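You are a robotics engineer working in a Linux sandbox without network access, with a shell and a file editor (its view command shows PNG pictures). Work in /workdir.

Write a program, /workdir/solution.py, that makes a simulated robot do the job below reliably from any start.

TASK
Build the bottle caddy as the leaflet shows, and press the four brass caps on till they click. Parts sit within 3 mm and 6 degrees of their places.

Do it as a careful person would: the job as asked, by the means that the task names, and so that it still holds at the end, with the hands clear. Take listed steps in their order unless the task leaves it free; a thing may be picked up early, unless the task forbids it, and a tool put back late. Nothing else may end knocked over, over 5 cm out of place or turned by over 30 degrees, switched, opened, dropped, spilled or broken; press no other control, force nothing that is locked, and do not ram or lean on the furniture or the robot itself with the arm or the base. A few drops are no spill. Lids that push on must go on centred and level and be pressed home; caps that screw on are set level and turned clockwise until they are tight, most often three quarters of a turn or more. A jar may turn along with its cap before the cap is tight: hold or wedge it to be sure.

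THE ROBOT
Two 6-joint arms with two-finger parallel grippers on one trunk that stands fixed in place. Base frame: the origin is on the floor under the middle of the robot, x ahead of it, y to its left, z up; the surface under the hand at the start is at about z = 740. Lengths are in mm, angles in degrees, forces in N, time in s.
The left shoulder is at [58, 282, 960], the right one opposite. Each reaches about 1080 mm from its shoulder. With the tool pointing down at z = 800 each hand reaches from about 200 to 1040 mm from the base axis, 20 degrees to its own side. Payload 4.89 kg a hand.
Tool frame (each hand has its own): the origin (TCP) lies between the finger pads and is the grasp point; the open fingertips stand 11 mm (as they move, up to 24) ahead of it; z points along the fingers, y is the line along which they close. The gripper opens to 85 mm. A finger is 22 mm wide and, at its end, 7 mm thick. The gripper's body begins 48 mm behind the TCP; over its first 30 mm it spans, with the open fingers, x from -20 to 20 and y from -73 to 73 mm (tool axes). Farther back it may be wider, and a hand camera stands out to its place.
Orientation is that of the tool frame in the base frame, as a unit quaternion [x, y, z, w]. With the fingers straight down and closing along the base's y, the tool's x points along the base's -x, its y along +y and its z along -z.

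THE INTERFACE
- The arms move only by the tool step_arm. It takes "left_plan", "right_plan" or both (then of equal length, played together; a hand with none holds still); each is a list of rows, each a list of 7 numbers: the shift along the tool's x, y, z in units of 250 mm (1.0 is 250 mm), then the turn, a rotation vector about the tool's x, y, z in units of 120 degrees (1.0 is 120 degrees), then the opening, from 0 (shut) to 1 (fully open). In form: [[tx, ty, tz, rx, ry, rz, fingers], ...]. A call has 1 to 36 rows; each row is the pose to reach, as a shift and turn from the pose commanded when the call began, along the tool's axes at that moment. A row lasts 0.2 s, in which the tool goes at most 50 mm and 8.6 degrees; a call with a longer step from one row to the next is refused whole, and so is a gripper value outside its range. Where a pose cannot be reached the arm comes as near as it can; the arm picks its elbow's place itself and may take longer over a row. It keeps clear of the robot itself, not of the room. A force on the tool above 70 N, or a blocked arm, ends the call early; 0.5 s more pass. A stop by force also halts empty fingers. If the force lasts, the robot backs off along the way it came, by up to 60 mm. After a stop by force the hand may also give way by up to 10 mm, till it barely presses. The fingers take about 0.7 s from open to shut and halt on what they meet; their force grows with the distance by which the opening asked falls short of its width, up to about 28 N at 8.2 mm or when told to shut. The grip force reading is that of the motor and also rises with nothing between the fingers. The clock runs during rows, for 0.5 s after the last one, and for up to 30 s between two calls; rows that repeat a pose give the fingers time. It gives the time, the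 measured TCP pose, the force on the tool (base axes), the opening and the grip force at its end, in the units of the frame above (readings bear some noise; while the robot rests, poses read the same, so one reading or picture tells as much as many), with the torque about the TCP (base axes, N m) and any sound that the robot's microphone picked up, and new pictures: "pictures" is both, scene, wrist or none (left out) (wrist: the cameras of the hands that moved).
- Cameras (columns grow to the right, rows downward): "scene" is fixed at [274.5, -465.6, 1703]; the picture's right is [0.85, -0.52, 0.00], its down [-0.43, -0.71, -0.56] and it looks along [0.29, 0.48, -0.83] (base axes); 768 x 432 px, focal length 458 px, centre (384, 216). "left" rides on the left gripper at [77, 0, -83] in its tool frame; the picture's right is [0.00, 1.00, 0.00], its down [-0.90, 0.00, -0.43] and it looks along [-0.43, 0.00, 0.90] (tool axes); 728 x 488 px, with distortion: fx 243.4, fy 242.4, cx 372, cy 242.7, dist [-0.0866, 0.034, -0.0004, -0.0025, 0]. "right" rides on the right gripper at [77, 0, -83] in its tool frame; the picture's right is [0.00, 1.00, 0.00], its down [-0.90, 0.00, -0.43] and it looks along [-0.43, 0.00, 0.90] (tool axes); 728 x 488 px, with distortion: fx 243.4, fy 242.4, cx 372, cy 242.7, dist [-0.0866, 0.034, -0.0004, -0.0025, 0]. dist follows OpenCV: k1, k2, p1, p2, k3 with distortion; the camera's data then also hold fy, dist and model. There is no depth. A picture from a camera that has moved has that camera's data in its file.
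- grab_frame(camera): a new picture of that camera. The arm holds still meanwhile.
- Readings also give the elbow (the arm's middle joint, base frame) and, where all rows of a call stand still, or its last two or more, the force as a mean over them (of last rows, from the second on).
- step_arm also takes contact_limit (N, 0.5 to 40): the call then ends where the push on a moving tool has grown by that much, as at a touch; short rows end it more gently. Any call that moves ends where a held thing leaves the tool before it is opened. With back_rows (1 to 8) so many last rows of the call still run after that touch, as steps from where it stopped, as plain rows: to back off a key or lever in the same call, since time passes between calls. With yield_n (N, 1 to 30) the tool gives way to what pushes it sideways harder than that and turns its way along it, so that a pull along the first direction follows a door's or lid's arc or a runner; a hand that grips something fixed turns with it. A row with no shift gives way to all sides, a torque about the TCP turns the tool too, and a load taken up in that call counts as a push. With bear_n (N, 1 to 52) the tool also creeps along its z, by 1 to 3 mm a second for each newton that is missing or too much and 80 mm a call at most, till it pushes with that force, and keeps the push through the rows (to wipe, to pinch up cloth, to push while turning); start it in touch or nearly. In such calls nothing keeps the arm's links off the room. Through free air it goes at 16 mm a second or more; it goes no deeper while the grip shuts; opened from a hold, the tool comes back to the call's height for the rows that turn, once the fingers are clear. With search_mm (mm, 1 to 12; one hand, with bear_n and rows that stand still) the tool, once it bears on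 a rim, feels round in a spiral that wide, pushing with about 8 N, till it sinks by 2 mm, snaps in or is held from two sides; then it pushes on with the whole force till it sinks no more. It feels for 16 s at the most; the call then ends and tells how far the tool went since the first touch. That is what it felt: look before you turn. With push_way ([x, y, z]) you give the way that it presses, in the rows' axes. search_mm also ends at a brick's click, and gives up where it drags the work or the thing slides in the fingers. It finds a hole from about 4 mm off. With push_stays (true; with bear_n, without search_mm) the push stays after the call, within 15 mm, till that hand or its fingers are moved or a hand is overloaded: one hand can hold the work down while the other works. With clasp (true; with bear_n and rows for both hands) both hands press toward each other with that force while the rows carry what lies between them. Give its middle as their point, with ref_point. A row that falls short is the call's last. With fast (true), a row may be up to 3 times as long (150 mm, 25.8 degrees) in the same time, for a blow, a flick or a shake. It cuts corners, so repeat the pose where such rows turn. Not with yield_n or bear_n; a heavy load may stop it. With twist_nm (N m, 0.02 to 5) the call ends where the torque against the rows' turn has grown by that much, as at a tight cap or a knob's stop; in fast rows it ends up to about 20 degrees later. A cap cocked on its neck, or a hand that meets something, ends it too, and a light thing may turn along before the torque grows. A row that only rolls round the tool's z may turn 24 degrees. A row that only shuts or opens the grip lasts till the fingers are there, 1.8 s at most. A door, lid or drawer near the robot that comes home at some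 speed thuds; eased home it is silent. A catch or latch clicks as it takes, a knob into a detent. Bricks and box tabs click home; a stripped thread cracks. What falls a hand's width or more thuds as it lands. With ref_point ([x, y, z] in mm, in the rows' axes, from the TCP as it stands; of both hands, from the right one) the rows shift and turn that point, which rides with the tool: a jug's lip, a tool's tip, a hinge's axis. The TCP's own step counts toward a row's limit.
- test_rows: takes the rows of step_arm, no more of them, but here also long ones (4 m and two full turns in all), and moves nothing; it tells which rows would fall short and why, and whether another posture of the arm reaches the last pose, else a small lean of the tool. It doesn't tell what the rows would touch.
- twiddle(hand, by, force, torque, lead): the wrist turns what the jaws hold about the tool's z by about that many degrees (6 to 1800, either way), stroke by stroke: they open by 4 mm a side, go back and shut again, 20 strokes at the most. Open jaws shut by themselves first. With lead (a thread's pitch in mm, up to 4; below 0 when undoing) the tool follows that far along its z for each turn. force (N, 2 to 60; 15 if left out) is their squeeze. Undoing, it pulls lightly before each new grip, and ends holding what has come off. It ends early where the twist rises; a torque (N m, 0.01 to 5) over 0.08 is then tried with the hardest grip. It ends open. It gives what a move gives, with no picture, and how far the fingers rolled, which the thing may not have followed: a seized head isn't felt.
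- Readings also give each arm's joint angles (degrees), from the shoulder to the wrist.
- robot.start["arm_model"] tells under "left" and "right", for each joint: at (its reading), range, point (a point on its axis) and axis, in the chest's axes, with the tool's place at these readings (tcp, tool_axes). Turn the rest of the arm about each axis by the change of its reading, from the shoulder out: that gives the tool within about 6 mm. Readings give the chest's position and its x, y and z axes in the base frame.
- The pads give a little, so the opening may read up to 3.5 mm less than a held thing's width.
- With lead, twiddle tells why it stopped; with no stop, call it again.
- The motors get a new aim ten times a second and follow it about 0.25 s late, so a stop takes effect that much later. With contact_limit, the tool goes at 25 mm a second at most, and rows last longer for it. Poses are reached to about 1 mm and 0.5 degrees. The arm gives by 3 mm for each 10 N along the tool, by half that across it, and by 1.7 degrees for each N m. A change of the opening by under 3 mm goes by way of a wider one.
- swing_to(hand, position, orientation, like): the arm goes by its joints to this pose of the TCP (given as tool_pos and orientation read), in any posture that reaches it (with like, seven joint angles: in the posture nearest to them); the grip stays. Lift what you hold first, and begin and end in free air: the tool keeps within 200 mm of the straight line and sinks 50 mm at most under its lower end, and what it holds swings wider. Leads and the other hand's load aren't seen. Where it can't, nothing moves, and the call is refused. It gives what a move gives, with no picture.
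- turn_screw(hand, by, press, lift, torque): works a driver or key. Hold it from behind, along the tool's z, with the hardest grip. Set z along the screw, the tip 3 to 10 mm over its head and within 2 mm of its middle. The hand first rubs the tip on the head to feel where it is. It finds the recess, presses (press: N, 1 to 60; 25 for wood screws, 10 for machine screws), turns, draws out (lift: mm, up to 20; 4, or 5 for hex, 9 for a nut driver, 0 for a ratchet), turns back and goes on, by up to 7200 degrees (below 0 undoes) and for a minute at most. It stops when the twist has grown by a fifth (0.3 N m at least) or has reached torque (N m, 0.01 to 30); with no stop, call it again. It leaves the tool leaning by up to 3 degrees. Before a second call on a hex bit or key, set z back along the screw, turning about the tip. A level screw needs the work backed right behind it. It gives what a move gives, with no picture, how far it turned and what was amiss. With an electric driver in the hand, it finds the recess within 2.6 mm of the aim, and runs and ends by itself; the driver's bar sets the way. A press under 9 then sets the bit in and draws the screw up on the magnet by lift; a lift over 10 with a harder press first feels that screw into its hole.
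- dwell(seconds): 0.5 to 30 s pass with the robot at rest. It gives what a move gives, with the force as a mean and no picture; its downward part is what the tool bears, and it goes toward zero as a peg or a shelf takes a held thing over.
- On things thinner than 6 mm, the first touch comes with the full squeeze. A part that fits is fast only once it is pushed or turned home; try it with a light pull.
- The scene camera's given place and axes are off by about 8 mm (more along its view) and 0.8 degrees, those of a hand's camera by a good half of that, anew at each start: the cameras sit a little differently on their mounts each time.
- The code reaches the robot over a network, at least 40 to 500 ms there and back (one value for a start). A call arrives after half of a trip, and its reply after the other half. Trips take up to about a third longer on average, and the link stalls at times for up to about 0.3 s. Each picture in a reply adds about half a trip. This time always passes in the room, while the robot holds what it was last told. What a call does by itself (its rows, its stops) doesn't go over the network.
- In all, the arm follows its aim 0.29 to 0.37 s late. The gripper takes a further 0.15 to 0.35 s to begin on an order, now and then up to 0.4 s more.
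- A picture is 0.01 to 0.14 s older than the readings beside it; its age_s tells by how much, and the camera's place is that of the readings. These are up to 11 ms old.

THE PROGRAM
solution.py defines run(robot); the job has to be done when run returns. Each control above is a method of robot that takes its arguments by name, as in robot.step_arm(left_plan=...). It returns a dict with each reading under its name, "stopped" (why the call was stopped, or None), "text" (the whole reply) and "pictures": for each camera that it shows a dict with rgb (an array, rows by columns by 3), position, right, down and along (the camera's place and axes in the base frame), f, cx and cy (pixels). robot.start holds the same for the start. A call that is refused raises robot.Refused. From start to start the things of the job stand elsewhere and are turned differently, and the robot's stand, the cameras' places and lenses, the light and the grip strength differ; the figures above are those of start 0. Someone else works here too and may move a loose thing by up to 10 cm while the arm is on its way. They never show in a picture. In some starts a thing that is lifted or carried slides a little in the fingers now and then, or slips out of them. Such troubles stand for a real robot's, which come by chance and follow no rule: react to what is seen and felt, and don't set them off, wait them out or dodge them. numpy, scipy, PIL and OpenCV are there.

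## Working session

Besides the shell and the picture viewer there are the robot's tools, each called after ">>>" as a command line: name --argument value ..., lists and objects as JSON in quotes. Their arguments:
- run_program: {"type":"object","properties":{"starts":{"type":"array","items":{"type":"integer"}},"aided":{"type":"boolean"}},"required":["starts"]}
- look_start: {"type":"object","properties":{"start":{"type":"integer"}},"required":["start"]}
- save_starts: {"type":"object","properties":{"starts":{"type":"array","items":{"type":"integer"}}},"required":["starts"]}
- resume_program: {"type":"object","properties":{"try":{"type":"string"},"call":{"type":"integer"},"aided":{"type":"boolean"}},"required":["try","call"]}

Start 0 reads:
time: 0.0
left_tool_pos: [570.7, 280.5, 987.5]
left_orientation: [-0.001, 1.0, 0.0, 0.0]
left_force: [0.3, 0.8, -0.1]
left_wrist_torque: [-0.03, -0.01, 0.01]
left_gripper_width: 85.0
left_gripper_force: 0.0
left_joint angles: [0.6, 6.9, 0.0, 106.0, 112.9, 90.0, 0.7]
left_elbow: [112.8, 412.9, 1384.7]
right_tool_pos: [584.7, -349.1, 1014.3]
right_orientation: [0.0, 1.0, 0.0, 0.0]
right_force: [-0.6, -0.1, 0.7]
right_wrist_torque: [0.04, -0.02, -0.01]
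right_gripper_width: 85.4
right_gripper_force: 0.1
right_joint angles: [-7.0, 5.6, 0.0, 103.3, 108.9, 90.0, -7.0]
right_elbow: [100.1, -415.5, 1384.3]
chest position: [0.1, 0.1, 959.9]
chest axes: [[1.0, 0.0004, 0.0], [-0.0004, 1.0, 0.0], [0.0, 0.0, 1.0]]
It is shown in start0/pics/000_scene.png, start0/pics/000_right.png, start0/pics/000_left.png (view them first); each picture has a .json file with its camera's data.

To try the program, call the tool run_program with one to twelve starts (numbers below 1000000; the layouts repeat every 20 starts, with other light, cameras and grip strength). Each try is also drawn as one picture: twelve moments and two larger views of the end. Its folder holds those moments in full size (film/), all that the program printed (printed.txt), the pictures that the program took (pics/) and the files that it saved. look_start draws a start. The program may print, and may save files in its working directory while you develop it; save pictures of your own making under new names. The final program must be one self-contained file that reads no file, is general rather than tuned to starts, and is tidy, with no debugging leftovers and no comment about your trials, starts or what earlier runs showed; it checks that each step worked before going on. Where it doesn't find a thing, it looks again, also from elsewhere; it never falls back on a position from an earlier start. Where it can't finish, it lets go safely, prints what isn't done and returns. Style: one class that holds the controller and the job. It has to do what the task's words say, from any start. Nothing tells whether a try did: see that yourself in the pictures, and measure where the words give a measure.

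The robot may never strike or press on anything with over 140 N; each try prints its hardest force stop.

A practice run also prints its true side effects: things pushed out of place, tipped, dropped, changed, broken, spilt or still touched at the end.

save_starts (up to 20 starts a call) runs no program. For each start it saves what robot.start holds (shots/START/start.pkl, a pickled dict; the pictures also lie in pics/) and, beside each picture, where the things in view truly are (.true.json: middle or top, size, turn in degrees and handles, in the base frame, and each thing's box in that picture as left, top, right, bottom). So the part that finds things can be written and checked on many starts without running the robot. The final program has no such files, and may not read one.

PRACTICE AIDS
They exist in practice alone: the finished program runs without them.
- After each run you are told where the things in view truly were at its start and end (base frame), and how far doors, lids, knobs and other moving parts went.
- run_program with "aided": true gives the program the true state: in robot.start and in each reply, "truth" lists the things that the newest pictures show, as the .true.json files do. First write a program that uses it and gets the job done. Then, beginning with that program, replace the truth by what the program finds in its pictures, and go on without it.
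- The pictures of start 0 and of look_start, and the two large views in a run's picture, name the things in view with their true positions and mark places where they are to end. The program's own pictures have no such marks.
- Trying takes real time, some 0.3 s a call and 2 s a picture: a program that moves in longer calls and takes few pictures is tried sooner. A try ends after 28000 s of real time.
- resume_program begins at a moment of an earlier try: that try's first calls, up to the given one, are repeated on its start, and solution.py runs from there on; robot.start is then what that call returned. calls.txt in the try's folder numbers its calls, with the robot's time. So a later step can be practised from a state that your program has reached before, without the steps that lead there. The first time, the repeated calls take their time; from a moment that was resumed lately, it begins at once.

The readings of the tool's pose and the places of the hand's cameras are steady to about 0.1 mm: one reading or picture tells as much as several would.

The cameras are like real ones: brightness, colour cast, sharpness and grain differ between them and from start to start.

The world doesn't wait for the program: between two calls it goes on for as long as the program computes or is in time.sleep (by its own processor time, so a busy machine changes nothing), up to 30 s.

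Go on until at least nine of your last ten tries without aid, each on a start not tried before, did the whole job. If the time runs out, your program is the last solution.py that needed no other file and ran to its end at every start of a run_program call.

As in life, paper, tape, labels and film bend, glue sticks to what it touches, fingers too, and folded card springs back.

```bash
cd /workdir; ls -laR . | head -50; cat start0/pics/*.json; nproc; free -g; python3 -c "import cv2, numpy, scipy; print(cv2.__version__, numpy.__version__, scipy.__version__)"
```

```text
.:
total 16
drwxr-xr-x  4 agent agent 4096 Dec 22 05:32 .
drwxr-xr-x 22 root  root  4096 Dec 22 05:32 ..
drwxr-xr-x  2 agent agent 4096 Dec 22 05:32 pics
drwxr-xr-x  3 agent agent 4096 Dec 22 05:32 start0

./pics:
total 8
drwxr-xr-x 2 agent agent 4096 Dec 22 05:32 .
drwxr-xr-x 4 agent agent 4096 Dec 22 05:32 ..

./start0:
total 12
drwxr-xr-x 3 agent agent 4096 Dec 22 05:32 .
drwxr-xr-x 4 agent agent 4096 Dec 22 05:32 ..
drwxr-xr-x 2 agent agent 4096 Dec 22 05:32 pics

./start0/pics:
total 1352
drwxr-xr-x 2 agent agent   4096 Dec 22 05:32 .
drwxr-xr-x 3 agent agent   4096 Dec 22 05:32 ..
-rw-r--r-- 1 agent agent    273 Jan  1  1970 000_left.json
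-rw-r--r-- 1 agent agent 455607 Jan  1  1970 000_left.png
-rw-r--r-- 1 agent agent    270 Jan  1  1970 000_right.json
-rw-r--r-- 1 agent agent 413409 Jan  1  1970 000_right.png
-rw-r--r-- 1 agent agent    196 Jan  1  1970 000_scene.json
-rw-r--r-- 1 agent agent 489903 Jan  1  1970 000_scene.png
{"position": [493.0, 280.6, 1070.7], "right": [0.0002, 1.0, -0.0011], "down": [0.9028, 0.0004, 0.4301], "along": [0.4301, -0.0011, -0.9028], "f": 243.4, "cx": 372.0, "cy": 242.7, "fy": 242.4, "dist": [-0.0866, 0.034, -0.0004, -0.0025, 0], "model": "radial", "age_s": 0.024}{"position": [507.4, -348.1, 1096.3], "right": [0.0003, 1.0, -0.0006], "down": [0.903, -0.0, 0.4298], "along": [0.4298, -0.0007, -0.903], "f": 243.4, "cx": 372.0, "cy": 242.7, "fy": 242.4, "dist": [-0.0866, 0.034, -0.0004, -0.0025, 0], "model": "radial", "age_s": 0.041}{"position": [274.5, -465.6, 1703.0], "right": [0.854, -0.5203, 0.0], "down": [-0.4313, -0.7078, -0.5595], "along": [0.2911, 0.4778, -0.8289], "f": 458.4, "cx": 384.0, "cy": 216.0, "age_s": 0.098}2
               total        used        free      shared  buff/cache   available
Mem:               3           0           3           0           0           3
Swap:              0           0           0
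4.12.0 2.3.5 1.16.1
```

View /workdir/start0/pics/000_scene.png

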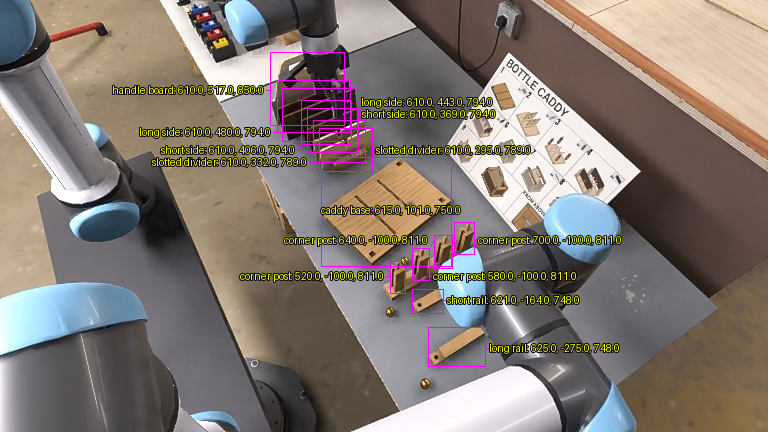

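View /workdir/start0/pics/000_right.png

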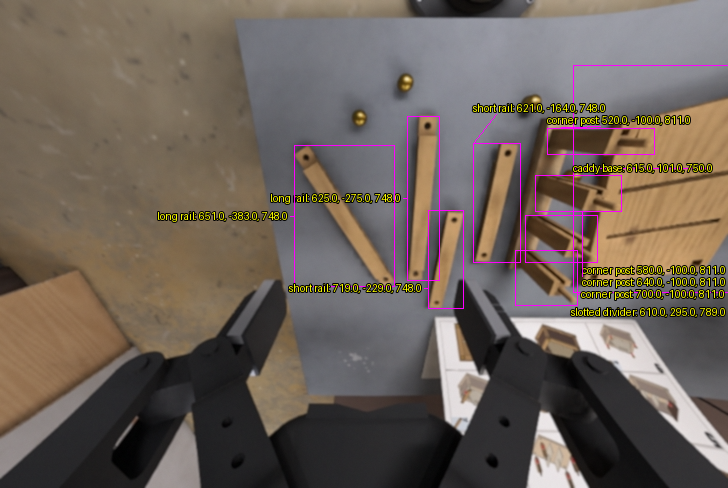

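View /workdir/start0/pics/000_left.png

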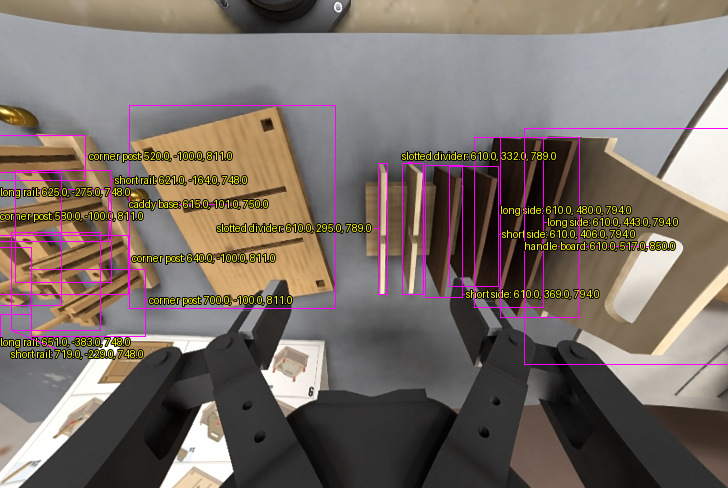

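>>> save_starts --starts '[0,1,2,3,4,5,6,7,8,9,10,11,12,13,14,15,16,17,18,19]'

```text
shots/0: start.pkl, pics/000_scene.true.json, pics/000_right.true.json, pics/000_left.true.json
shots/1: start.pkl, pics/000_scene.true.json, pics/000_right.true.json, pics/000_left.true.json
shots/2: start.pkl, pics/000_scene.true.json, pics/000_right.true.json, pics/000_left.true.json
shots/3: start.pkl, pics/000_scene.true.json, pics/000_right.true.json, pics/000_left.true.json
shots/4: start.pkl, pics/000_scene.true.json, pics/000_right.true.json, pics/000_left.true.json
shots/5: start.pkl, pics/000_scene.true.json, pics/000_right.true.json, pics/000_left.true.json
shots/6: start.pkl, pics/000_scene.true.json, pics/000_right.true.json, pics/000_left.true.json
shots/7: start.pkl, pics/000_scene.true.json, pics/000_right.true.json, pics/000_left.true.json
shots/8: start.pkl, pics/000_scene.true.json, pics/000_right.true.json, pics/000_left.true.json
shots/9: start.pkl, pics/000_scene.true.json, pics/000_right.true.json, pics/000_left.true.json
shots/10: start.pkl, pics/000_scene.true.json, pics/000_right.true.json, pics/000_left.true.json
shots/11: start.pkl, pics/000_scene.true.json, pics/000_right.true.json, pics/000_left.true.json
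shots/12: start.pkl, pics/000_scene.true.json, pics/000_right.true.json, pics/000_left.true.json
shots/13: start.pkl, pics/000_scene.true.json, pics/000_right.true.json, pics/000_left.true.json
shots/14: start.pkl, pics/000_scene.true.json, pics/000_right.true.json, pics/000_left.true.json
shots/15: start.pkl, pics/000_scene.true.json, pics/000_right.true.json, pics/000_left.true.json
shots/16: start.pkl, pics/000_scene.true.json, pics/000_right.true.json, pics/000_left.true.json
shots/17: start.pkl, pics/000_scene.true.json, pics/000_right.true.json, pics/000_left.true.json
shots/18: start.pkl, pics/000_scene.true.json, pics/000_right.true.json, pics/000_left.true.json
shots/19: start.pkl, pics/000_scene.true.json, pics/000_right.true.json, pics/000_left.true.json
```

```bash
cd /workdir; ls -R shots/0; for c in scene right left; do echo; echo $c; cat shots/0/pics/000_$c.true.json; done; python3 -c "
import pickle
s=pickle.load(open('shots/0/start.pkl','rb'))
for k,v in s.items():
    if k=='pictures':
        for c,p in v.items(): print(c,{a:(b if a!='rgb' else b.shape) for a,b in p.items()})
    else: print(k,':',v)
"
```

```text
shots/0:
pics
start.pkl

shots/0/pics:
000_left.json
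000_left.png
000_left.true.json
000_right.json
000_right.png
000_right.true.json
000_scene.json
000_scene.png
000_scene.true.json

scene
{"time_s": 0.0, "things": [{"name": "caddy base", "centre": [615.0, 101.0, 750.0], "size": [268.0, 194.0, 20.0], "yaw": 11.0, "tilt": 0, "foot_top_z": [740.0, 760.0], "box": [321, 157, 451, 266]}, {"name": "corner post", "centre": [520.0, -100.0, 811.0], "size": [24.0, 24.0, 129.0], "yaw": 90.0, "tilt": 0, "foot_top_z": [747.0, 876.0], "box": [390, 261, 405, 293]}, {"name": "corner post", "centre": [580.0, -100.0, 811.0], "size": [24.0, 24.0, 129.0], "yaw": 90.0, "tilt": 0, "foot_top_z": [747.0, 876.0], "box": [412, 248, 429, 280]}, {"name": "corner post", "centre": [640.0, -100.0, 811.0], "size": [24.0, 24.0, 129.0], "yaw": 90.0, "tilt": 0, "foot_top_z": [747.0, 876.0], "box": [434, 235, 452, 268]}, {"name": "corner post", "centre": [700.0, -100.0, 811.0], "size": [24.0, 24.0, 129.0], "yaw": 90.0, "tilt": 0, "foot_top_z": [747.0, 876.0], "box": [454, 222, 474, 254]}, {"name": "slotted divider", "centre": [610.0, 295.0, 789.0], "size": [152.0, 6.0, 77.0], "yaw": 0.0, "tilt": 0, "foot_top_z": [750.0, 827.0], "box": [319, 128, 372, 171]}, {"name": "short side", "centre": [610.0, 369.0, 794.0], "size": [146.0, 6.0, 89.0], "yaw": 0.0, "tilt": 0, "foot_top_z": [750.0, 839.0], "box": [307, 108, 358, 152]}, {"name": "long side", "centre": [610.0, 443.0, 794.0], "size": [220.0, 6.0, 89.0], "yaw": 0.0, "tilt": 0, "foot_top_z": [750.0, 839.0], "box": [282, 88, 357, 141]}, {"name": "slotted divider", "centre": [610.0, 332.0, 789.0], "size": [152.0, 6.0, 77.0], "yaw": 0.0, "tilt": 0, "foot_top_z": [750.0, 827.0], "box": [313, 120, 365, 162]}, {"name": "short side", "centre": [610.0, 406.0, 794.0], "size": [146.0, 6.0, 89.0], "yaw": 0.0, "tilt": 0,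 "foot_top_z": [750.0, 839.0], "box": [301, 100, 351, 144]}, {"name": "long side", "centre": [610.0, 480.0, 794.0], "size": [220.0, 6.0, 89.0], "yaw": 0.0, "tilt": 0, "foot_top_z": [750.0, 839.0], "box": [277, 80, 350, 132]}, {"name": "handle board", "centre": [610.0, 517.0, 850.0], "size": [226.0, 9.0, 200.0], "yaw": 0.0, "tilt": 0, "foot_top_z": [750.0, 950.0], "box": [270, 52, 344, 125]}, {"name": "long rail", "centre": [625.0, -275.0, 748.0], "size": [258.0, 24.0, 16.0], "yaw": 0.0, "tilt": 0, "foot_top_z": [740.0, 756.0], "box": [428, 327, 485, 366]}, {"name": "short rail", "centre": [621.0, -164.0, 748.0], "size": [184.0, 24.0, 16.0], "yaw": -1.0, "tilt": 0, "foot_top_z": [740.0, 756.0], "box": [412, 289, 443, 313]}, {"name": "long rail", "centre": [651.0, -383.0, 748.0], "size": [258.0, 24.0, 16.0], "yaw": -151.0, "tilt": 0, "foot_top_z": [740.0, 756.0]}, {"name": "short rail", "centre": [719.0, -229.0, 748.0], "size": [184.0, 24.0, 16.0], "yaw": -3.0, "tilt": 0, "foot_top_z": [740.0, 756.0]}]}
right
{"time_s": 0.0, "things": [{"name": "caddy base", "centre": [615.0, 101.0, 750.0], "size": [268.0, 194.0, 20.0], "yaw": 11.0, "tilt": 0, "foot_top_z": [740.0, 760.0], "box": [573, 65, 844, 292]}, {"name": "corner post", "centre": [520.0, -100.0, 811.0], "size": [24.0, 24.0, 129.0], "yaw": 90.0, "tilt": 0, "foot_top_z": [747.0, 876.0], "box": [547, 128, 654, 154]}, {"name": "corner post", "centre": [580.0, -100.0, 811.0], "size": [24.0, 24.0, 129.0], "yaw": 90.0, "tilt": 0, "foot_top_z": [747.0, 876.0], "box": [535, 175, 621, 211]}, {"name": "corner post", "centre": [640.0, -100.0, 811.0], "size": [24.0, 24.0, 129.0], "yaw": 90.0, "tilt": 0, "foot_top_z": [747.0, 876.0], "box": [525, 215, 597, 262]}, {"name": "corner post", "centre": [700.0, -100.0, 811.0], "size": [24.0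, 24.0, 129.0], "yaw": 90.0, "tilt": 0, "foot_top_z": [747.0, 876.0], "box": [515, 250, 577, 305]}, {"name": "slotted divider", "centre": [610.0, 295.0, 789.0], "size": [152.0, 6.0, 77.0], "yaw": 0.0, "tilt": 0, "foot_top_z": [750.0, 827.0], "box": [779, 232, 818, 253]}, {"name": "short side", "centre": [610.0, 369.0, 794.0], "size": [146.0, 6.0, 89.0], "yaw": 0.0, "tilt": 0, "foot_top_z": [750.0, 839.0]}, {"name": "long side", "centre": [610.0, 443.0, 794.0], "size": [220.0, 6.0, 89.0], "yaw": 0.0, "tilt": 0, "foot_top_z": [750.0, 839.0]}, {"name": "slotted divider", "centre": [610.0, 332.0, 789.0], "size": [152.0, 6.0, 77.0], "yaw": 0.0, "tilt": 0, "foot_top_z": [750.0, 827.0]}, {"name": "short side", "centre": [610.0, 406.0, 794.0], "size": [146.0, 6.0, 89.0], "yaw": 0.0, "tilt": 0, "foot_top_z": [750.0, 839.0]}, {"name": "long side", "centre": [610.0, 480.0, 794.0], "size": [220.0, 6.0, 89.0], "yaw": 0.0, "tilt": 0, "foot_top_z": [750.0, 839.0]}, {"name": "handle board", "centre": [610.0, 517.0, 850.0], "size": [226.0, 9.0, 200.0], "yaw": 0.0, "tilt": 0, "foot_top_z": [750.0, 950.0]}, {"name": "long rail", "centre": [625.0, -275.0, 748.0], "size": [258.0, 24.0, 16.0], "yaw": 0.0, "tilt": 0, "foot_top_z": [740.0, 756.0], "box": [407, 116, 439, 280]}, {"name": "short rail", "centre": [621.0, -164.0, 748.0], "size": [184.0, 24.0, 16.0], "yaw": -1.0, "tilt": 0, "foot_top_z": [740.0, 756.0], "box": [473, 143, 520, 262]}, {"name": "long rail", "centre": [651.0, -383.0, 748.0], "size": [258.0, 24.0, 16.0], "yaw": -151.0, "tilt": 0, "foot_top_z": [740.0, 756.0], "box": [294, 145, 394, 286]}, {"name": "short rail", "centre": [719.0, -229.0, 748.0], "size": [184.0, 24.0, 16.0], "yaw": -3.0, "tilt": 0, "foot_top_z": [740.0, 756.0], "box": [428, 210, 463, 308]}]}
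left
{"time_s": 0.0, "things": [{"name": "caddy base", "centre": [615.0, 101.0, 750.0], "size": [268.0, 194.0, 20.0], "yaw": 11.0, "tilt": 0, "foot_top_z": [740.0, 760.0], "box": [129, 105, 335, 308]}, {"name": "corner post", "centre": [520.0, -100.0, 811.0], "size": [24.0, 24.0, 129.0], "yaw": 90.0, "tilt": 0, "foot_top_z": [747.0, 876.0], "box": [-95, 135, 85, 180]}, {"name": "corner post", "centre": [580.0, -100.0, 811.0], "size": [24.0, 24.0, 129.0], "yaw": 90.0, "tilt": 0, "foot_top_z": [747.0, 876.0], "box": [-88, 189, 108, 241]}, {"name": "corner post", "centre": [640.0, -100.0, 811.0], "size": [24.0, 24.0, 129.0], "yaw": 90.0, "tilt": 0, "foot_top_z": [747.0, 876.0], "box": [-17, 235, 128, 294]}, {"name": "corner post", "centre": [700.0, -100.0, 811.0], "size": [24.0, 24.0, 129.0], "yaw": 90.0, "tilt": 0, "foot_top_z": [747.0, 876.0], "box": [31, 269, 145, 336]}, {"name": "slotted divider", "centre": [610.0, 295.0, 789.0], "size": [152.0, 6.0, 77.0], "yaw": 0.0, "tilt": 0, "foot_top_z": [750.0, 827.0], "box": [378, 163, 387, 294]}, {"name": "short side", "centre": [610.0, 369.0, 794.0], "size": [146.0, 6.0, 89.0], "yaw": 0.0, "tilt": 0, "foot_top_z": [750.0, 839.0], "box": [425, 165, 462, 297]}, {"name": "long side", "centre": [610.0, 443.0, 794.0], "size": [220.0, 6.0, 89.0], "yaw": 0.0, "tilt": 0, "foot_top_z": [750.0, 839.0], "box": [474, 137, 543, 307]}, {"name": "slotted divider", "centre": [610.0, 332.0, 789.0], "size": [152.0, 6.0, 77.0], "yaw": 0.0, "tilt": 0, "foot_top_z": [750.0, 827.0], "box": [402, 163, 423, 294]}, {"name": "short side", "centre": [610.0, 406.0, 794.0], "size": [146.0, 6.0, 89.0], "yaw": 0.0, "tilt": 0, "foot_top_z": [750.0, 839.0], "box": [449, 166, 498, 286]}, {"name": "long side", "centre": [610.0, 480.0, 794.0], "size": [220.0, 6.0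, 89.0], "yaw": 0.0, "tilt": 0, "foot_top_z": [750.0, 839.0], "box": [500, 137, 579, 317]}, {"name": "handle board", "centre": [610.0, 517.0, 850.0], "size": [226.0, 9.0, 200.0], "yaw": 0.0, "tilt": 0, "foot_top_z": [750.0, 950.0], "box": [524, 128, 776, 364]}, {"name": "long rail", "centre": [625.0, -275.0, 748.0], "size": [258.0, 24.0, 16.0], "yaw": 0.0, "tilt": 0, "foot_top_z": [740.0, 756.0], "box": [-89, 172, 61, 305]}, {"name": "short rail", "centre": [621.0, -164.0, 748.0], "size": [184.0, 24.0, 16.0], "yaw": -1.0, "tilt": 0, "foot_top_z": [740.0, 756.0], "box": [15, 170, 111, 282]}, {"name": "long rail", "centre": [651.0, -383.0, 748.0], "size": [258.0, 24.0, 16.0], "yaw": -151.0, "tilt": 0, "foot_top_z": [740.0, 756.0], "box": [-89, 247, 31, 314]}, {"name": "short rail", "centre": [719.0, -229.0, 748.0], "size": [184.0, 24.0, 16.0], "yaw": -3.0, "tilt": 0, "foot_top_z": [740.0, 756.0], "box": [11, 232, 100, 330]}]}stopped : None
text : time: 0.0
left_tool_pos: [570.7, 280.5, 987.5]
left_orientation: [-0.001, 1.0, 0.0, 0.0]
left_force: [0.3, 0.8, -0.1]
left_wrist_torque: [-0.03, -0.01, 0.01]
left_gripper_width: 85.0
left_gripper_force: 0.0
left_joint angles: [0.6, 6.9, 0.0, 106.0, 112.9, 90.0, 0.7]
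left_elbow: [112.8, 412.9, 1384.7]
right_tool_pos: [584.7, -349.1, 1014.3]
right_orientation: [0.0, 1.0, 0.0, 0.0]
right_force: [-0.6, -0.1, 0.7]
right_wrist_torque: [0.04, -0.02, -0.01]
right_gripper_width: 85.4
right_gripper_force: 0.1
right_joint angles: [-7.0, 5.6, 0.0, 103.3, 108.9, 90.0, -7.0]
right_elbow: [100.1, -415.5, 1384.3]
chest position: [0.1, 0.1, 959.9]
chest axes: [[1.0, 0.0004, 0.0], [-0.0004, 1.0, 0.0], [0.0, 0.0, 1.0]]
time : 0.0
left_tool_pos : [570.7, 280.5, 987.5]
left_orientation : [-0.001, 1.0, 0.0, 0.0]
left_force : [0.3, 0.8, -0.1]
left_wrist_torque : [-0.03, -0.01, 0.01]
left_gripper_width : 85.0
left_gripper_force : 0.0
left_joint angles : [0.6, 6.9, 0.0, 106.0, 112.9, 90.0, 0.7]
left_elbow : [112.8, 412.9, 1384.7]
right_tool_pos : [584.7, -349.1, 1014.3]
right_orientation : [0.0, 1.0, 0.0, 0.0]
right_force : [-0.6, -0.1, 0.7]
right_wrist_torque : [0.04, -0.02, -0.01]
right_gripper_width : 85.4
right_gripper_force : 0.1
right_joint angles : [-7.0, 5.6, 0.0, 103.3, 108.9, 90.0, -7.0]
right_elbow : [100.1, -415.5, 1384.3]
chest position : [0.1, 0.1, 959.9]
chest axes : [[1.0, 0.0004, 0.0], [-0.0004, 1.0, 0.0], [0.0, 0.0, 1.0]]
scene {'position': array([ 274.5, -465.6, 1703. ]), 'right': array([ 0.854 , -0.5203,  0.    ]), 'down': array([-0.4313, -0.7078, -0.5595]), 'along': array([ 0.2911,  0.4778, -0.8289]), 'f': 458.4, 'cx': 384.0, 'cy': 216.0, 'age_s': 0.098, 'rgb': (432, 768, 3)}
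right {'position': array([ 507.4, -348.1, 1096.3]), 'right': array([ 3.e-04,  1.e+00, -6.e-04]), 'down': array([ 0.903 , -0.    ,  0.4298]), 'along': array([ 4.298e-01, -7.000e-04, -9.030e-01]), 'f': 243.4, 'cx': 372.0, 'cy': 242.7, 'fy': 242.4, 'dist': array([-0.0866,  0.034 , -0.0004, -0.0025,  0.    ]), 'model': 'radial', 'age_s': 0.041, 'rgb': (488, 728, 3)}
left {'position': array([ 493. ,  280.6, 1070.7]), 'right': array([ 2.0e-04,  1.0e+00, -1.1e-03]), 'down': array([9.028e-01, 4.000e-04, 4.301e-01]), 'along': array([ 0.4301, -0.0011, -0.9028]), 'f': 243.4, 'cx': 372.0, 'cy': 242.7, 'fy': 242.4, 'dist': array([-0.0866,  0.034 , -0.0004, -0.0025,  0.    ]), 'model': 'radial', 'age_s': 0.024, 'rgb': (488, 728, 3)}
arm_model : {'left': {'at': [0.64, 6.88, 0.0, 106.0, 112.9, 89.98, 0.67], 'range': [[-170.0, 170.0], [-95.0, 112.0], [0.0, 0.0], [2.0, 164.0], [-66.0, 273.0], [-170.0, 170.0], [-175.0, 175.0]], 'point': [[60.0, 420.0, 0.0], [58.5, 282.0, 0.0], [58.5, 282.0, 0.0], [110.8, 412.4, 421.9], [471.9, 408.4, 269.5], [470.5, 281.4, 269.5], [570.6, 280.3, 169.6]], 'axis': [[0.0, 0.0, -1.0], [0.0111, 0.9999, 0.0], [0.0, 0.0, 0.0], [0.0111, 0.9999, 0.0], [-0.0111, -0.9999, 0.0], [0.9999, -0.0111, 0.0003], [-0.0003, 0.0003, 1.0]], 'slides': [False, False, False, False, False, False, False], 'tcp': [570.6, 280.2, 27.5], 'tool_axes': [[-1.0, -0.0006, -0.0003], [-0.0006, 1.0, -0.0003], [0.0003, -0.0003, -1.0]]}, 'right': {'at': [-6.97, 5.59, 0.0, 103.26, 108.85, 90.01, -6.99], 'range': [[-170.0, 170.0], [-95.0, 112.0], [0.0, 0.0], [2.0, 164.0], [-66.0, 273.0], [-170.0, 170.0], [-175.0, 175.0]], 'point': [[60.0, -420.0, 0.0], [76.8, -283.0, 0.0], [76.8, -283.0, 0.0], [101.9, -418.1, 423.0], [470.2, -463.1, 296.3], [485.6, -337.1, 296.3], [584.9, -349.2, 196.3]], 'axis': [[0.0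, 0.0, 1.0], [0.1214, 0.9926, 0.0], [0.0, 0.0, 0.0], [0.1214, 0.9926, 0.0], [-0.1214, -0.9926, 0.0], [-0.9926, 0.1214, -0.0001], [0.0001, -0.0001, -1.0]], 'slides': [False, False, False, False, False, False, False], 'tcp': [584.9, -349.2, 54.3], 'tool_axes': [[-1.0, -0.0003, -0.0001], [-0.0003, 1.0, -0.0001], [0.0001, -0.0001, -1.0]]}}
```

```bash
cd /workdir; mkdir -p scratch; python3 -c "
from PIL import Image
import json
for c,(w,h) in (('scene',(768,432)),):
  for k in range(4):
    im=Image.new('RGB',(w*2,h*3))
    for i in range(5):
        im.paste(Image.open(f'shots/{k*5+i}/pics/000_{c}.png'),((i%2)*w,(i//2)*h))
    im.save(f'scratch/m_{c}_{k}.png')
im=Image.open('shots/0/pics/000_scene.png').crop((430,40,660,240)).resize((1380,1200),Image.LANCZOS); im.save('scratch/leaf.png')
for s in range(20):
    t=json.load(open(f'shots/{s}/pics/000_scene.true.json'))['things']
    print(s)
    print('  ',' | '.join(f\"{x['name'][:9]} {x['centre'][0]:.0f},{x['centre'][1]:.0f},{x['centre'][2]:.0f} y{x['yaw']:.0f}\" for x in t))
"
```

```text
0
   caddy bas 615,101,750 y11 | corner po 520,-100,811 y90 | corner po 580,-100,811 y90 | corner po 640,-100,811 y90 | corner po 700,-100,811 y90 | slotted d 610,295,789 y0 | short sid 610,369,794 y0 | long side 610,443,794 y0 | slotted d 610,332,789 y0 | short sid 610,406,794 y0 | long side 610,480,794 y0 | handle bo 610,517,850 y0 | long rail 625,-275,748 y0 | short rai 621,-164,748 y-1 | long rail 651,-383,748 y-151 | short rai 719,-229,748 y-3
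1
   caddy bas 644,-30,750 y-4 | corner po 520,-200,811 y90 | corner po 580,-200,811 y90 | corner po 640,-200,811 y90 | corner po 700,-200,811 y90 | slotted d 610,195,789 y0 | short sid 610,269,794 y0 | long side 610,343,794 y0 | slotted d 610,232,789 y0 | short sid 610,306,794 y0 | long side 610,380,794 y0 | handle bo 610,417,850 y0 | long rail 578,-386,748 y2 | short rai 612,-257,748 y-1 | long rail 710,-457,748 y-1 | short rai 646,-321,748 y-170
2
   caddy bas 516,94,750 y84 | corner po 470,-100,811 y90 | corner po 530,-100,811 y90 | corner po 590,-100,811 y90 | corner po 650,-100,811 y90 | slotted d 560,295,789 y0 | short sid 560,369,794 y0 | long side 560,443,794 y0 | slotted d 560,332,789 y0 | short sid 560,406,794 y0 | long side 560,480,794 y0 | handle bo 560,517,850 y0 | long rail 555,-288,748 y1 | short rai 492,-160,748 y1 | long rail 691,-345,748 y179 | short rai 602,-222,748 y-7
3
   caddy bas 608,12,750 y-136 | corner po 470,-200,811 y90 | corner po 530,-200,811 y90 | corner po 590,-200,811 y90 | corner po 650,-200,811 y90 | slotted d 560,195,789 y0 | short sid 560,269,794 y0 | long side 560,343,794 y0 | slotted d 560,232,789 y0 | short sid 560,306,794 y0 | long side 560,380,794 y0 | handle bo 560,417,850 y0 | long rail 583,-387,748 y2 | short rai 619,-257,748 y-180 | long rail 583,-474,748 y-167 | short rai 633,-317,748 y-9
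4
   caddy bas 520,139,750 y-161 | corner po 370,-100,811 y90 | corner po 430,-100,811 y90 | corner po 490,-100,811 y90 | corner po 550,-100,811 y90 | slotted d 460,295,789 y0 | short sid 460,369,794 y0 | long side 460,443,794 y0 | slotted d 460,332,789 y0 | short sid 460,406,794 y0 | long side 460,480,794 y0 | handle bo 460,517,850 y0 | long rail 400,-280,748 y3 | short rai 453,-176,748 y2 | long rail 443,-442,748 y177 | short rai 451,-226,748 y3
5
   caddy bas 602,48,750 y-74 | corner po 420,-150,811 y90 | corner po 480,-150,811 y90 | corner po 540,-150,811 y90 | corner po 600,-150,811 y90 | slotted d 510,245,789 y0 | short sid 510,319,794 y0 | long side 510,393,794 y0 | slotted d 510,282,789 y0 | short sid 510,356,794 y0 | long side 510,430,794 y0 | handle bo 510,467,850 y0 | long rail 596,-317,748 y-179 | short rai 448,-474,748 y27 | long rail 534,-381,748 y0 | short rai 431,-235,748 y-7
6
   caddy bas 486,-22,750 y25 | corner po 420,-200,811 y90 | corner po 480,-200,811 y90 | corner po 540,-200,811 y90 | corner po 600,-200,811 y90 | slotted d 510,195,789 y0 | short sid 510,269,794 y0 | long side 510,343,794 y0 | slotted d 510,232,789 y0 | short sid 510,306,794 y0 | long side 510,380,794 y0 | handle bo 510,417,850 y0 | long rail 500,-335,748 y-1 | short rai 536,-506,748 y-6 | long rail 578,-403,748 y-2 | short rai 683,-213,748 y-93
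7
   caddy bas 604,6,750 y-79 | corner po 520,-200,811 y90 | corner po 580,-200,811 y90 | corner po 640,-200,811 y90 | corner po 700,-200,811 y90 | slotted d 610,195,789 y0 | short sid 610,269,794 y0 | long side 610,343,794 y0 | slotted d 610,232,789 y0 | short sid 610,306,794 y0 | long side 610,380,794 y0 | handle bo 610,417,850 y0 | long rail 619,-402,748 y2 | short rai 630,-256,748 y1 | long rail 573,-479,748 y9 | short rai 719,-317,748 y174
8
   caddy bas 626,104,750 y-12 | corner po 570,-150,811 y90 | corner po 630,-150,811 y90 | corner po 690,-150,811 y90 | corner po 750,-150,811 y90 | slotted d 660,245,789 y0 | short sid 660,319,794 y0 | long side 660,393,794 y0 | slotted d 660,282,789 y0 | short sid 660,356,794 y0 | long side 660,430,794 y0 | handle bo 660,467,850 y0 | long rail 703,-220,748 y-179 | short rai 848,-42,748 y76 | long rail 644,-377,748 y0 | short rai 752,-287,748 y11
9
   caddy bas 601,-6,750 y-90 | corner po 470,-200,811 y90 | corner po 530,-200,811 y90 | corner po 590,-200,811 y90 | corner po 650,-200,811 y90 | slotted d 560,195,789 y0 | short sid 560,269,794 y0 | long side 560,343,794 y0 | slotted d 560,232,789 y0 | short sid 560,306,794 y0 | long side 560,380,794 y0 | handle bo 560,417,850 y0 | long rail 740,-204,748 y92 | short rai 600,-247,748 y1 | long rail 720,-456,748 y167 | short rai 615,-309,748 y2
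10
   caddy bas 653,89,750 y86 | corner po 470,-100,811 y90 | corner po 530,-100,811 y90 | corner po 590,-100,811 y90 | corner po 650,-100,811 y90 | slotted d 560,295,789 y0 | short sid 560,369,794 y0 | long side 560,443,794 y0 | slotted d 560,332,789 y0 | short sid 560,406,794 y0 | long side 560,480,794 y0 | handle bo 560,517,850 y0 | long rail 607,-278,748 y-3 | short rai 645,-160,748 y11 | long rail 625,-401,748 y-179 | short rai 418,-76,748 y91
11
   caddy bas 643,41,750 y7 | corner po 520,-200,811 y90 | corner po 580,-200,811 y90 | corner po 640,-200,811 y90 | corner po 700,-200,811 y90 | slotted d 610,195,789 y0 | short sid 610,269,794 y0 | long side 610,343,794 y0 | slotted d 610,232,789 y0 | short sid 610,306,794 y0 | long side 610,380,794 y0 | handle bo 610,417,850 y0 | long rail 634,-382,748 y-2 | short rai 606,-277,748 y17 | long rail 740,-496,748 y11 | short rai 783,-192,748 y88
12
   caddy bas 560,208,750 y-4 | corner po 520,-50,811 y90 | corner po 580,-50,811 y90 | corner po 640,-50,811 y90 | corner po 700,-50,811 y90 | slotted d 610,345,789 y0 | short sid 610,419,794 y0 | long side 610,493,794 y0 | slotted d 610,382,789 y0 | short sid 610,456,794 y0 | long side 610,530,794 y0 | handle bo 610,567,850 y0 | long rail 606,-219,748 y0 | short rai 752,12,748 y82 | long rail 602,-278,748 y-3 | short rai 672,-396,748 y161
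13
   caddy bas 662,155,750 y-88 | corner po 570,-50,811 y90 | corner po 630,-50,811 y90 | corner po 690,-50,811 y90 | corner po 750,-50,811 y90 | slotted d 660,345,789 y0 | short sid 660,419,794 y0 | long side 660,493,794 y0 | slotted d 660,382,789 y0 | short sid 660,456,794 y0 | long side 660,530,794 y0 | handle bo 660,567,850 y0 | long rail 772,-198,748 y-178 | short rai 811,-19,748 y78 | long rail 665,-264,748 y-5 | short rai 577,-400,748 y18
14
   caddy bas 560,53,750 y176 | corner po 470,-200,811 y90 | corner po 530,-200,811 y90 | corner po 590,-200,811 y90 | corner po 650,-200,811 y90 | slotted d 560,195,789 y0 | short sid 560,269,794 y0 | long side 560,343,794 y0 | slotted d 560,232,789 y0 | short sid 560,306,794 y0 | long side 560,380,794 y0 | handle bo 560,417,850 y0 | long rail 588,-381,748 y-1 | short rai 405,-399,748 y82 | long rail 713,-468,748 y-14 | short rai 601,-317,748 y-14
15
   caddy bas 492,61,750 y47 | corner po 420,-150,811 y90 | corner po 480,-150,811 y90 | corner po 540,-150,811 y90 | corner po 600,-150,811 y90 | slotted d 510,245,789 y0 | short sid 510,319,794 y0 | long side 510,393,794 y0 | slotted d 510,282,789 y0 | short sid 510,356,794 y0 | long side 510,430,794 y0 | handle bo 510,467,850 y0 | long rail 538,-317,748 y-3 | short rai 521,-216,748 y-1 | long rail 685,-432,748 y-161 | short rai 525,-270,748 y0
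16
   caddy bas 537,5,750 y-89 | corner po 520,-200,811 y90 | corner po 580,-200,811 y90 | corner po 640,-200,811 y90 | corner po 700,-200,811 y90 | slotted d 610,195,789 y0 | short sid 610,269,794 y0 | long side 610,343,794 y0 | slotted d 610,232,789 y0 | short sid 610,306,794 y0 | long side 610,380,794 y0 | handle bo 610,417,850 y0 | long rail 613,-380,748 y-4 | short rai 599,-252,748 y4 | long rail 607,-445,748 y-8 | short rai 581,-316,748 y-10
17
   caddy bas 618,58,750 y8 | corner po 470,-150,811 y90 | corner po 530,-150,811 y90 | corner po 590,-150,811 y90 | corner po 650,-150,811 y90 | slotted d 560,245,789 y0 | short sid 560,319,794 y0 | long side 560,393,794 y0 | slotted d 560,282,789 y0 | short sid 560,356,794 y0 | long side 560,430,794 y0 | handle bo 560,467,850 y0 | long rail 581,-477,748 y-152 | short rai 762,-267,748 y-151 | long rail 622,-370,748 y-1 | short rai 505,-257,748 y2
18
   caddy bas 571,39,750 y18 | corner po 420,-150,811 y90 | corner po 480,-150,811 y90 | corner po 540,-150,811 y90 | corner po 600,-150,811 y90 | slotted d 510,245,789 y0 | short sid 510,319,794 y0 | long side 510,393,794 y0 | slotted d 510,282,789 y0 | short sid 510,356,794 y0 | long side 510,430,794 y0 | handle bo 510,467,850 y0 | long rail 509,-314,748 y-2 | short rai 325,-178,748 y-81 | long rail 614,-380,748 y5 | short rai 544,-267,748 y0
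19
   caddy bas 645,26,750 y-6 | corner po 520,-200,811 y90 | corner po 580,-200,811 y90 | corner po 640,-200,811 y90 | corner po 700,-200,811 y90 | slotted d 610,195,789 y0 | short sid 610,269,794 y0 | long side 610,343,794 y0 | slotted d 610,232,789 y0 | short sid 610,306,794 y0 | long side 610,380,794 y0 | handle bo 610,417,850 y0 | long rail 648,-364,748 y-4 | short rai 671,-510,748 y15 | long rail 625,-430,748 y0 | short rai 451,-397,748 y87
```

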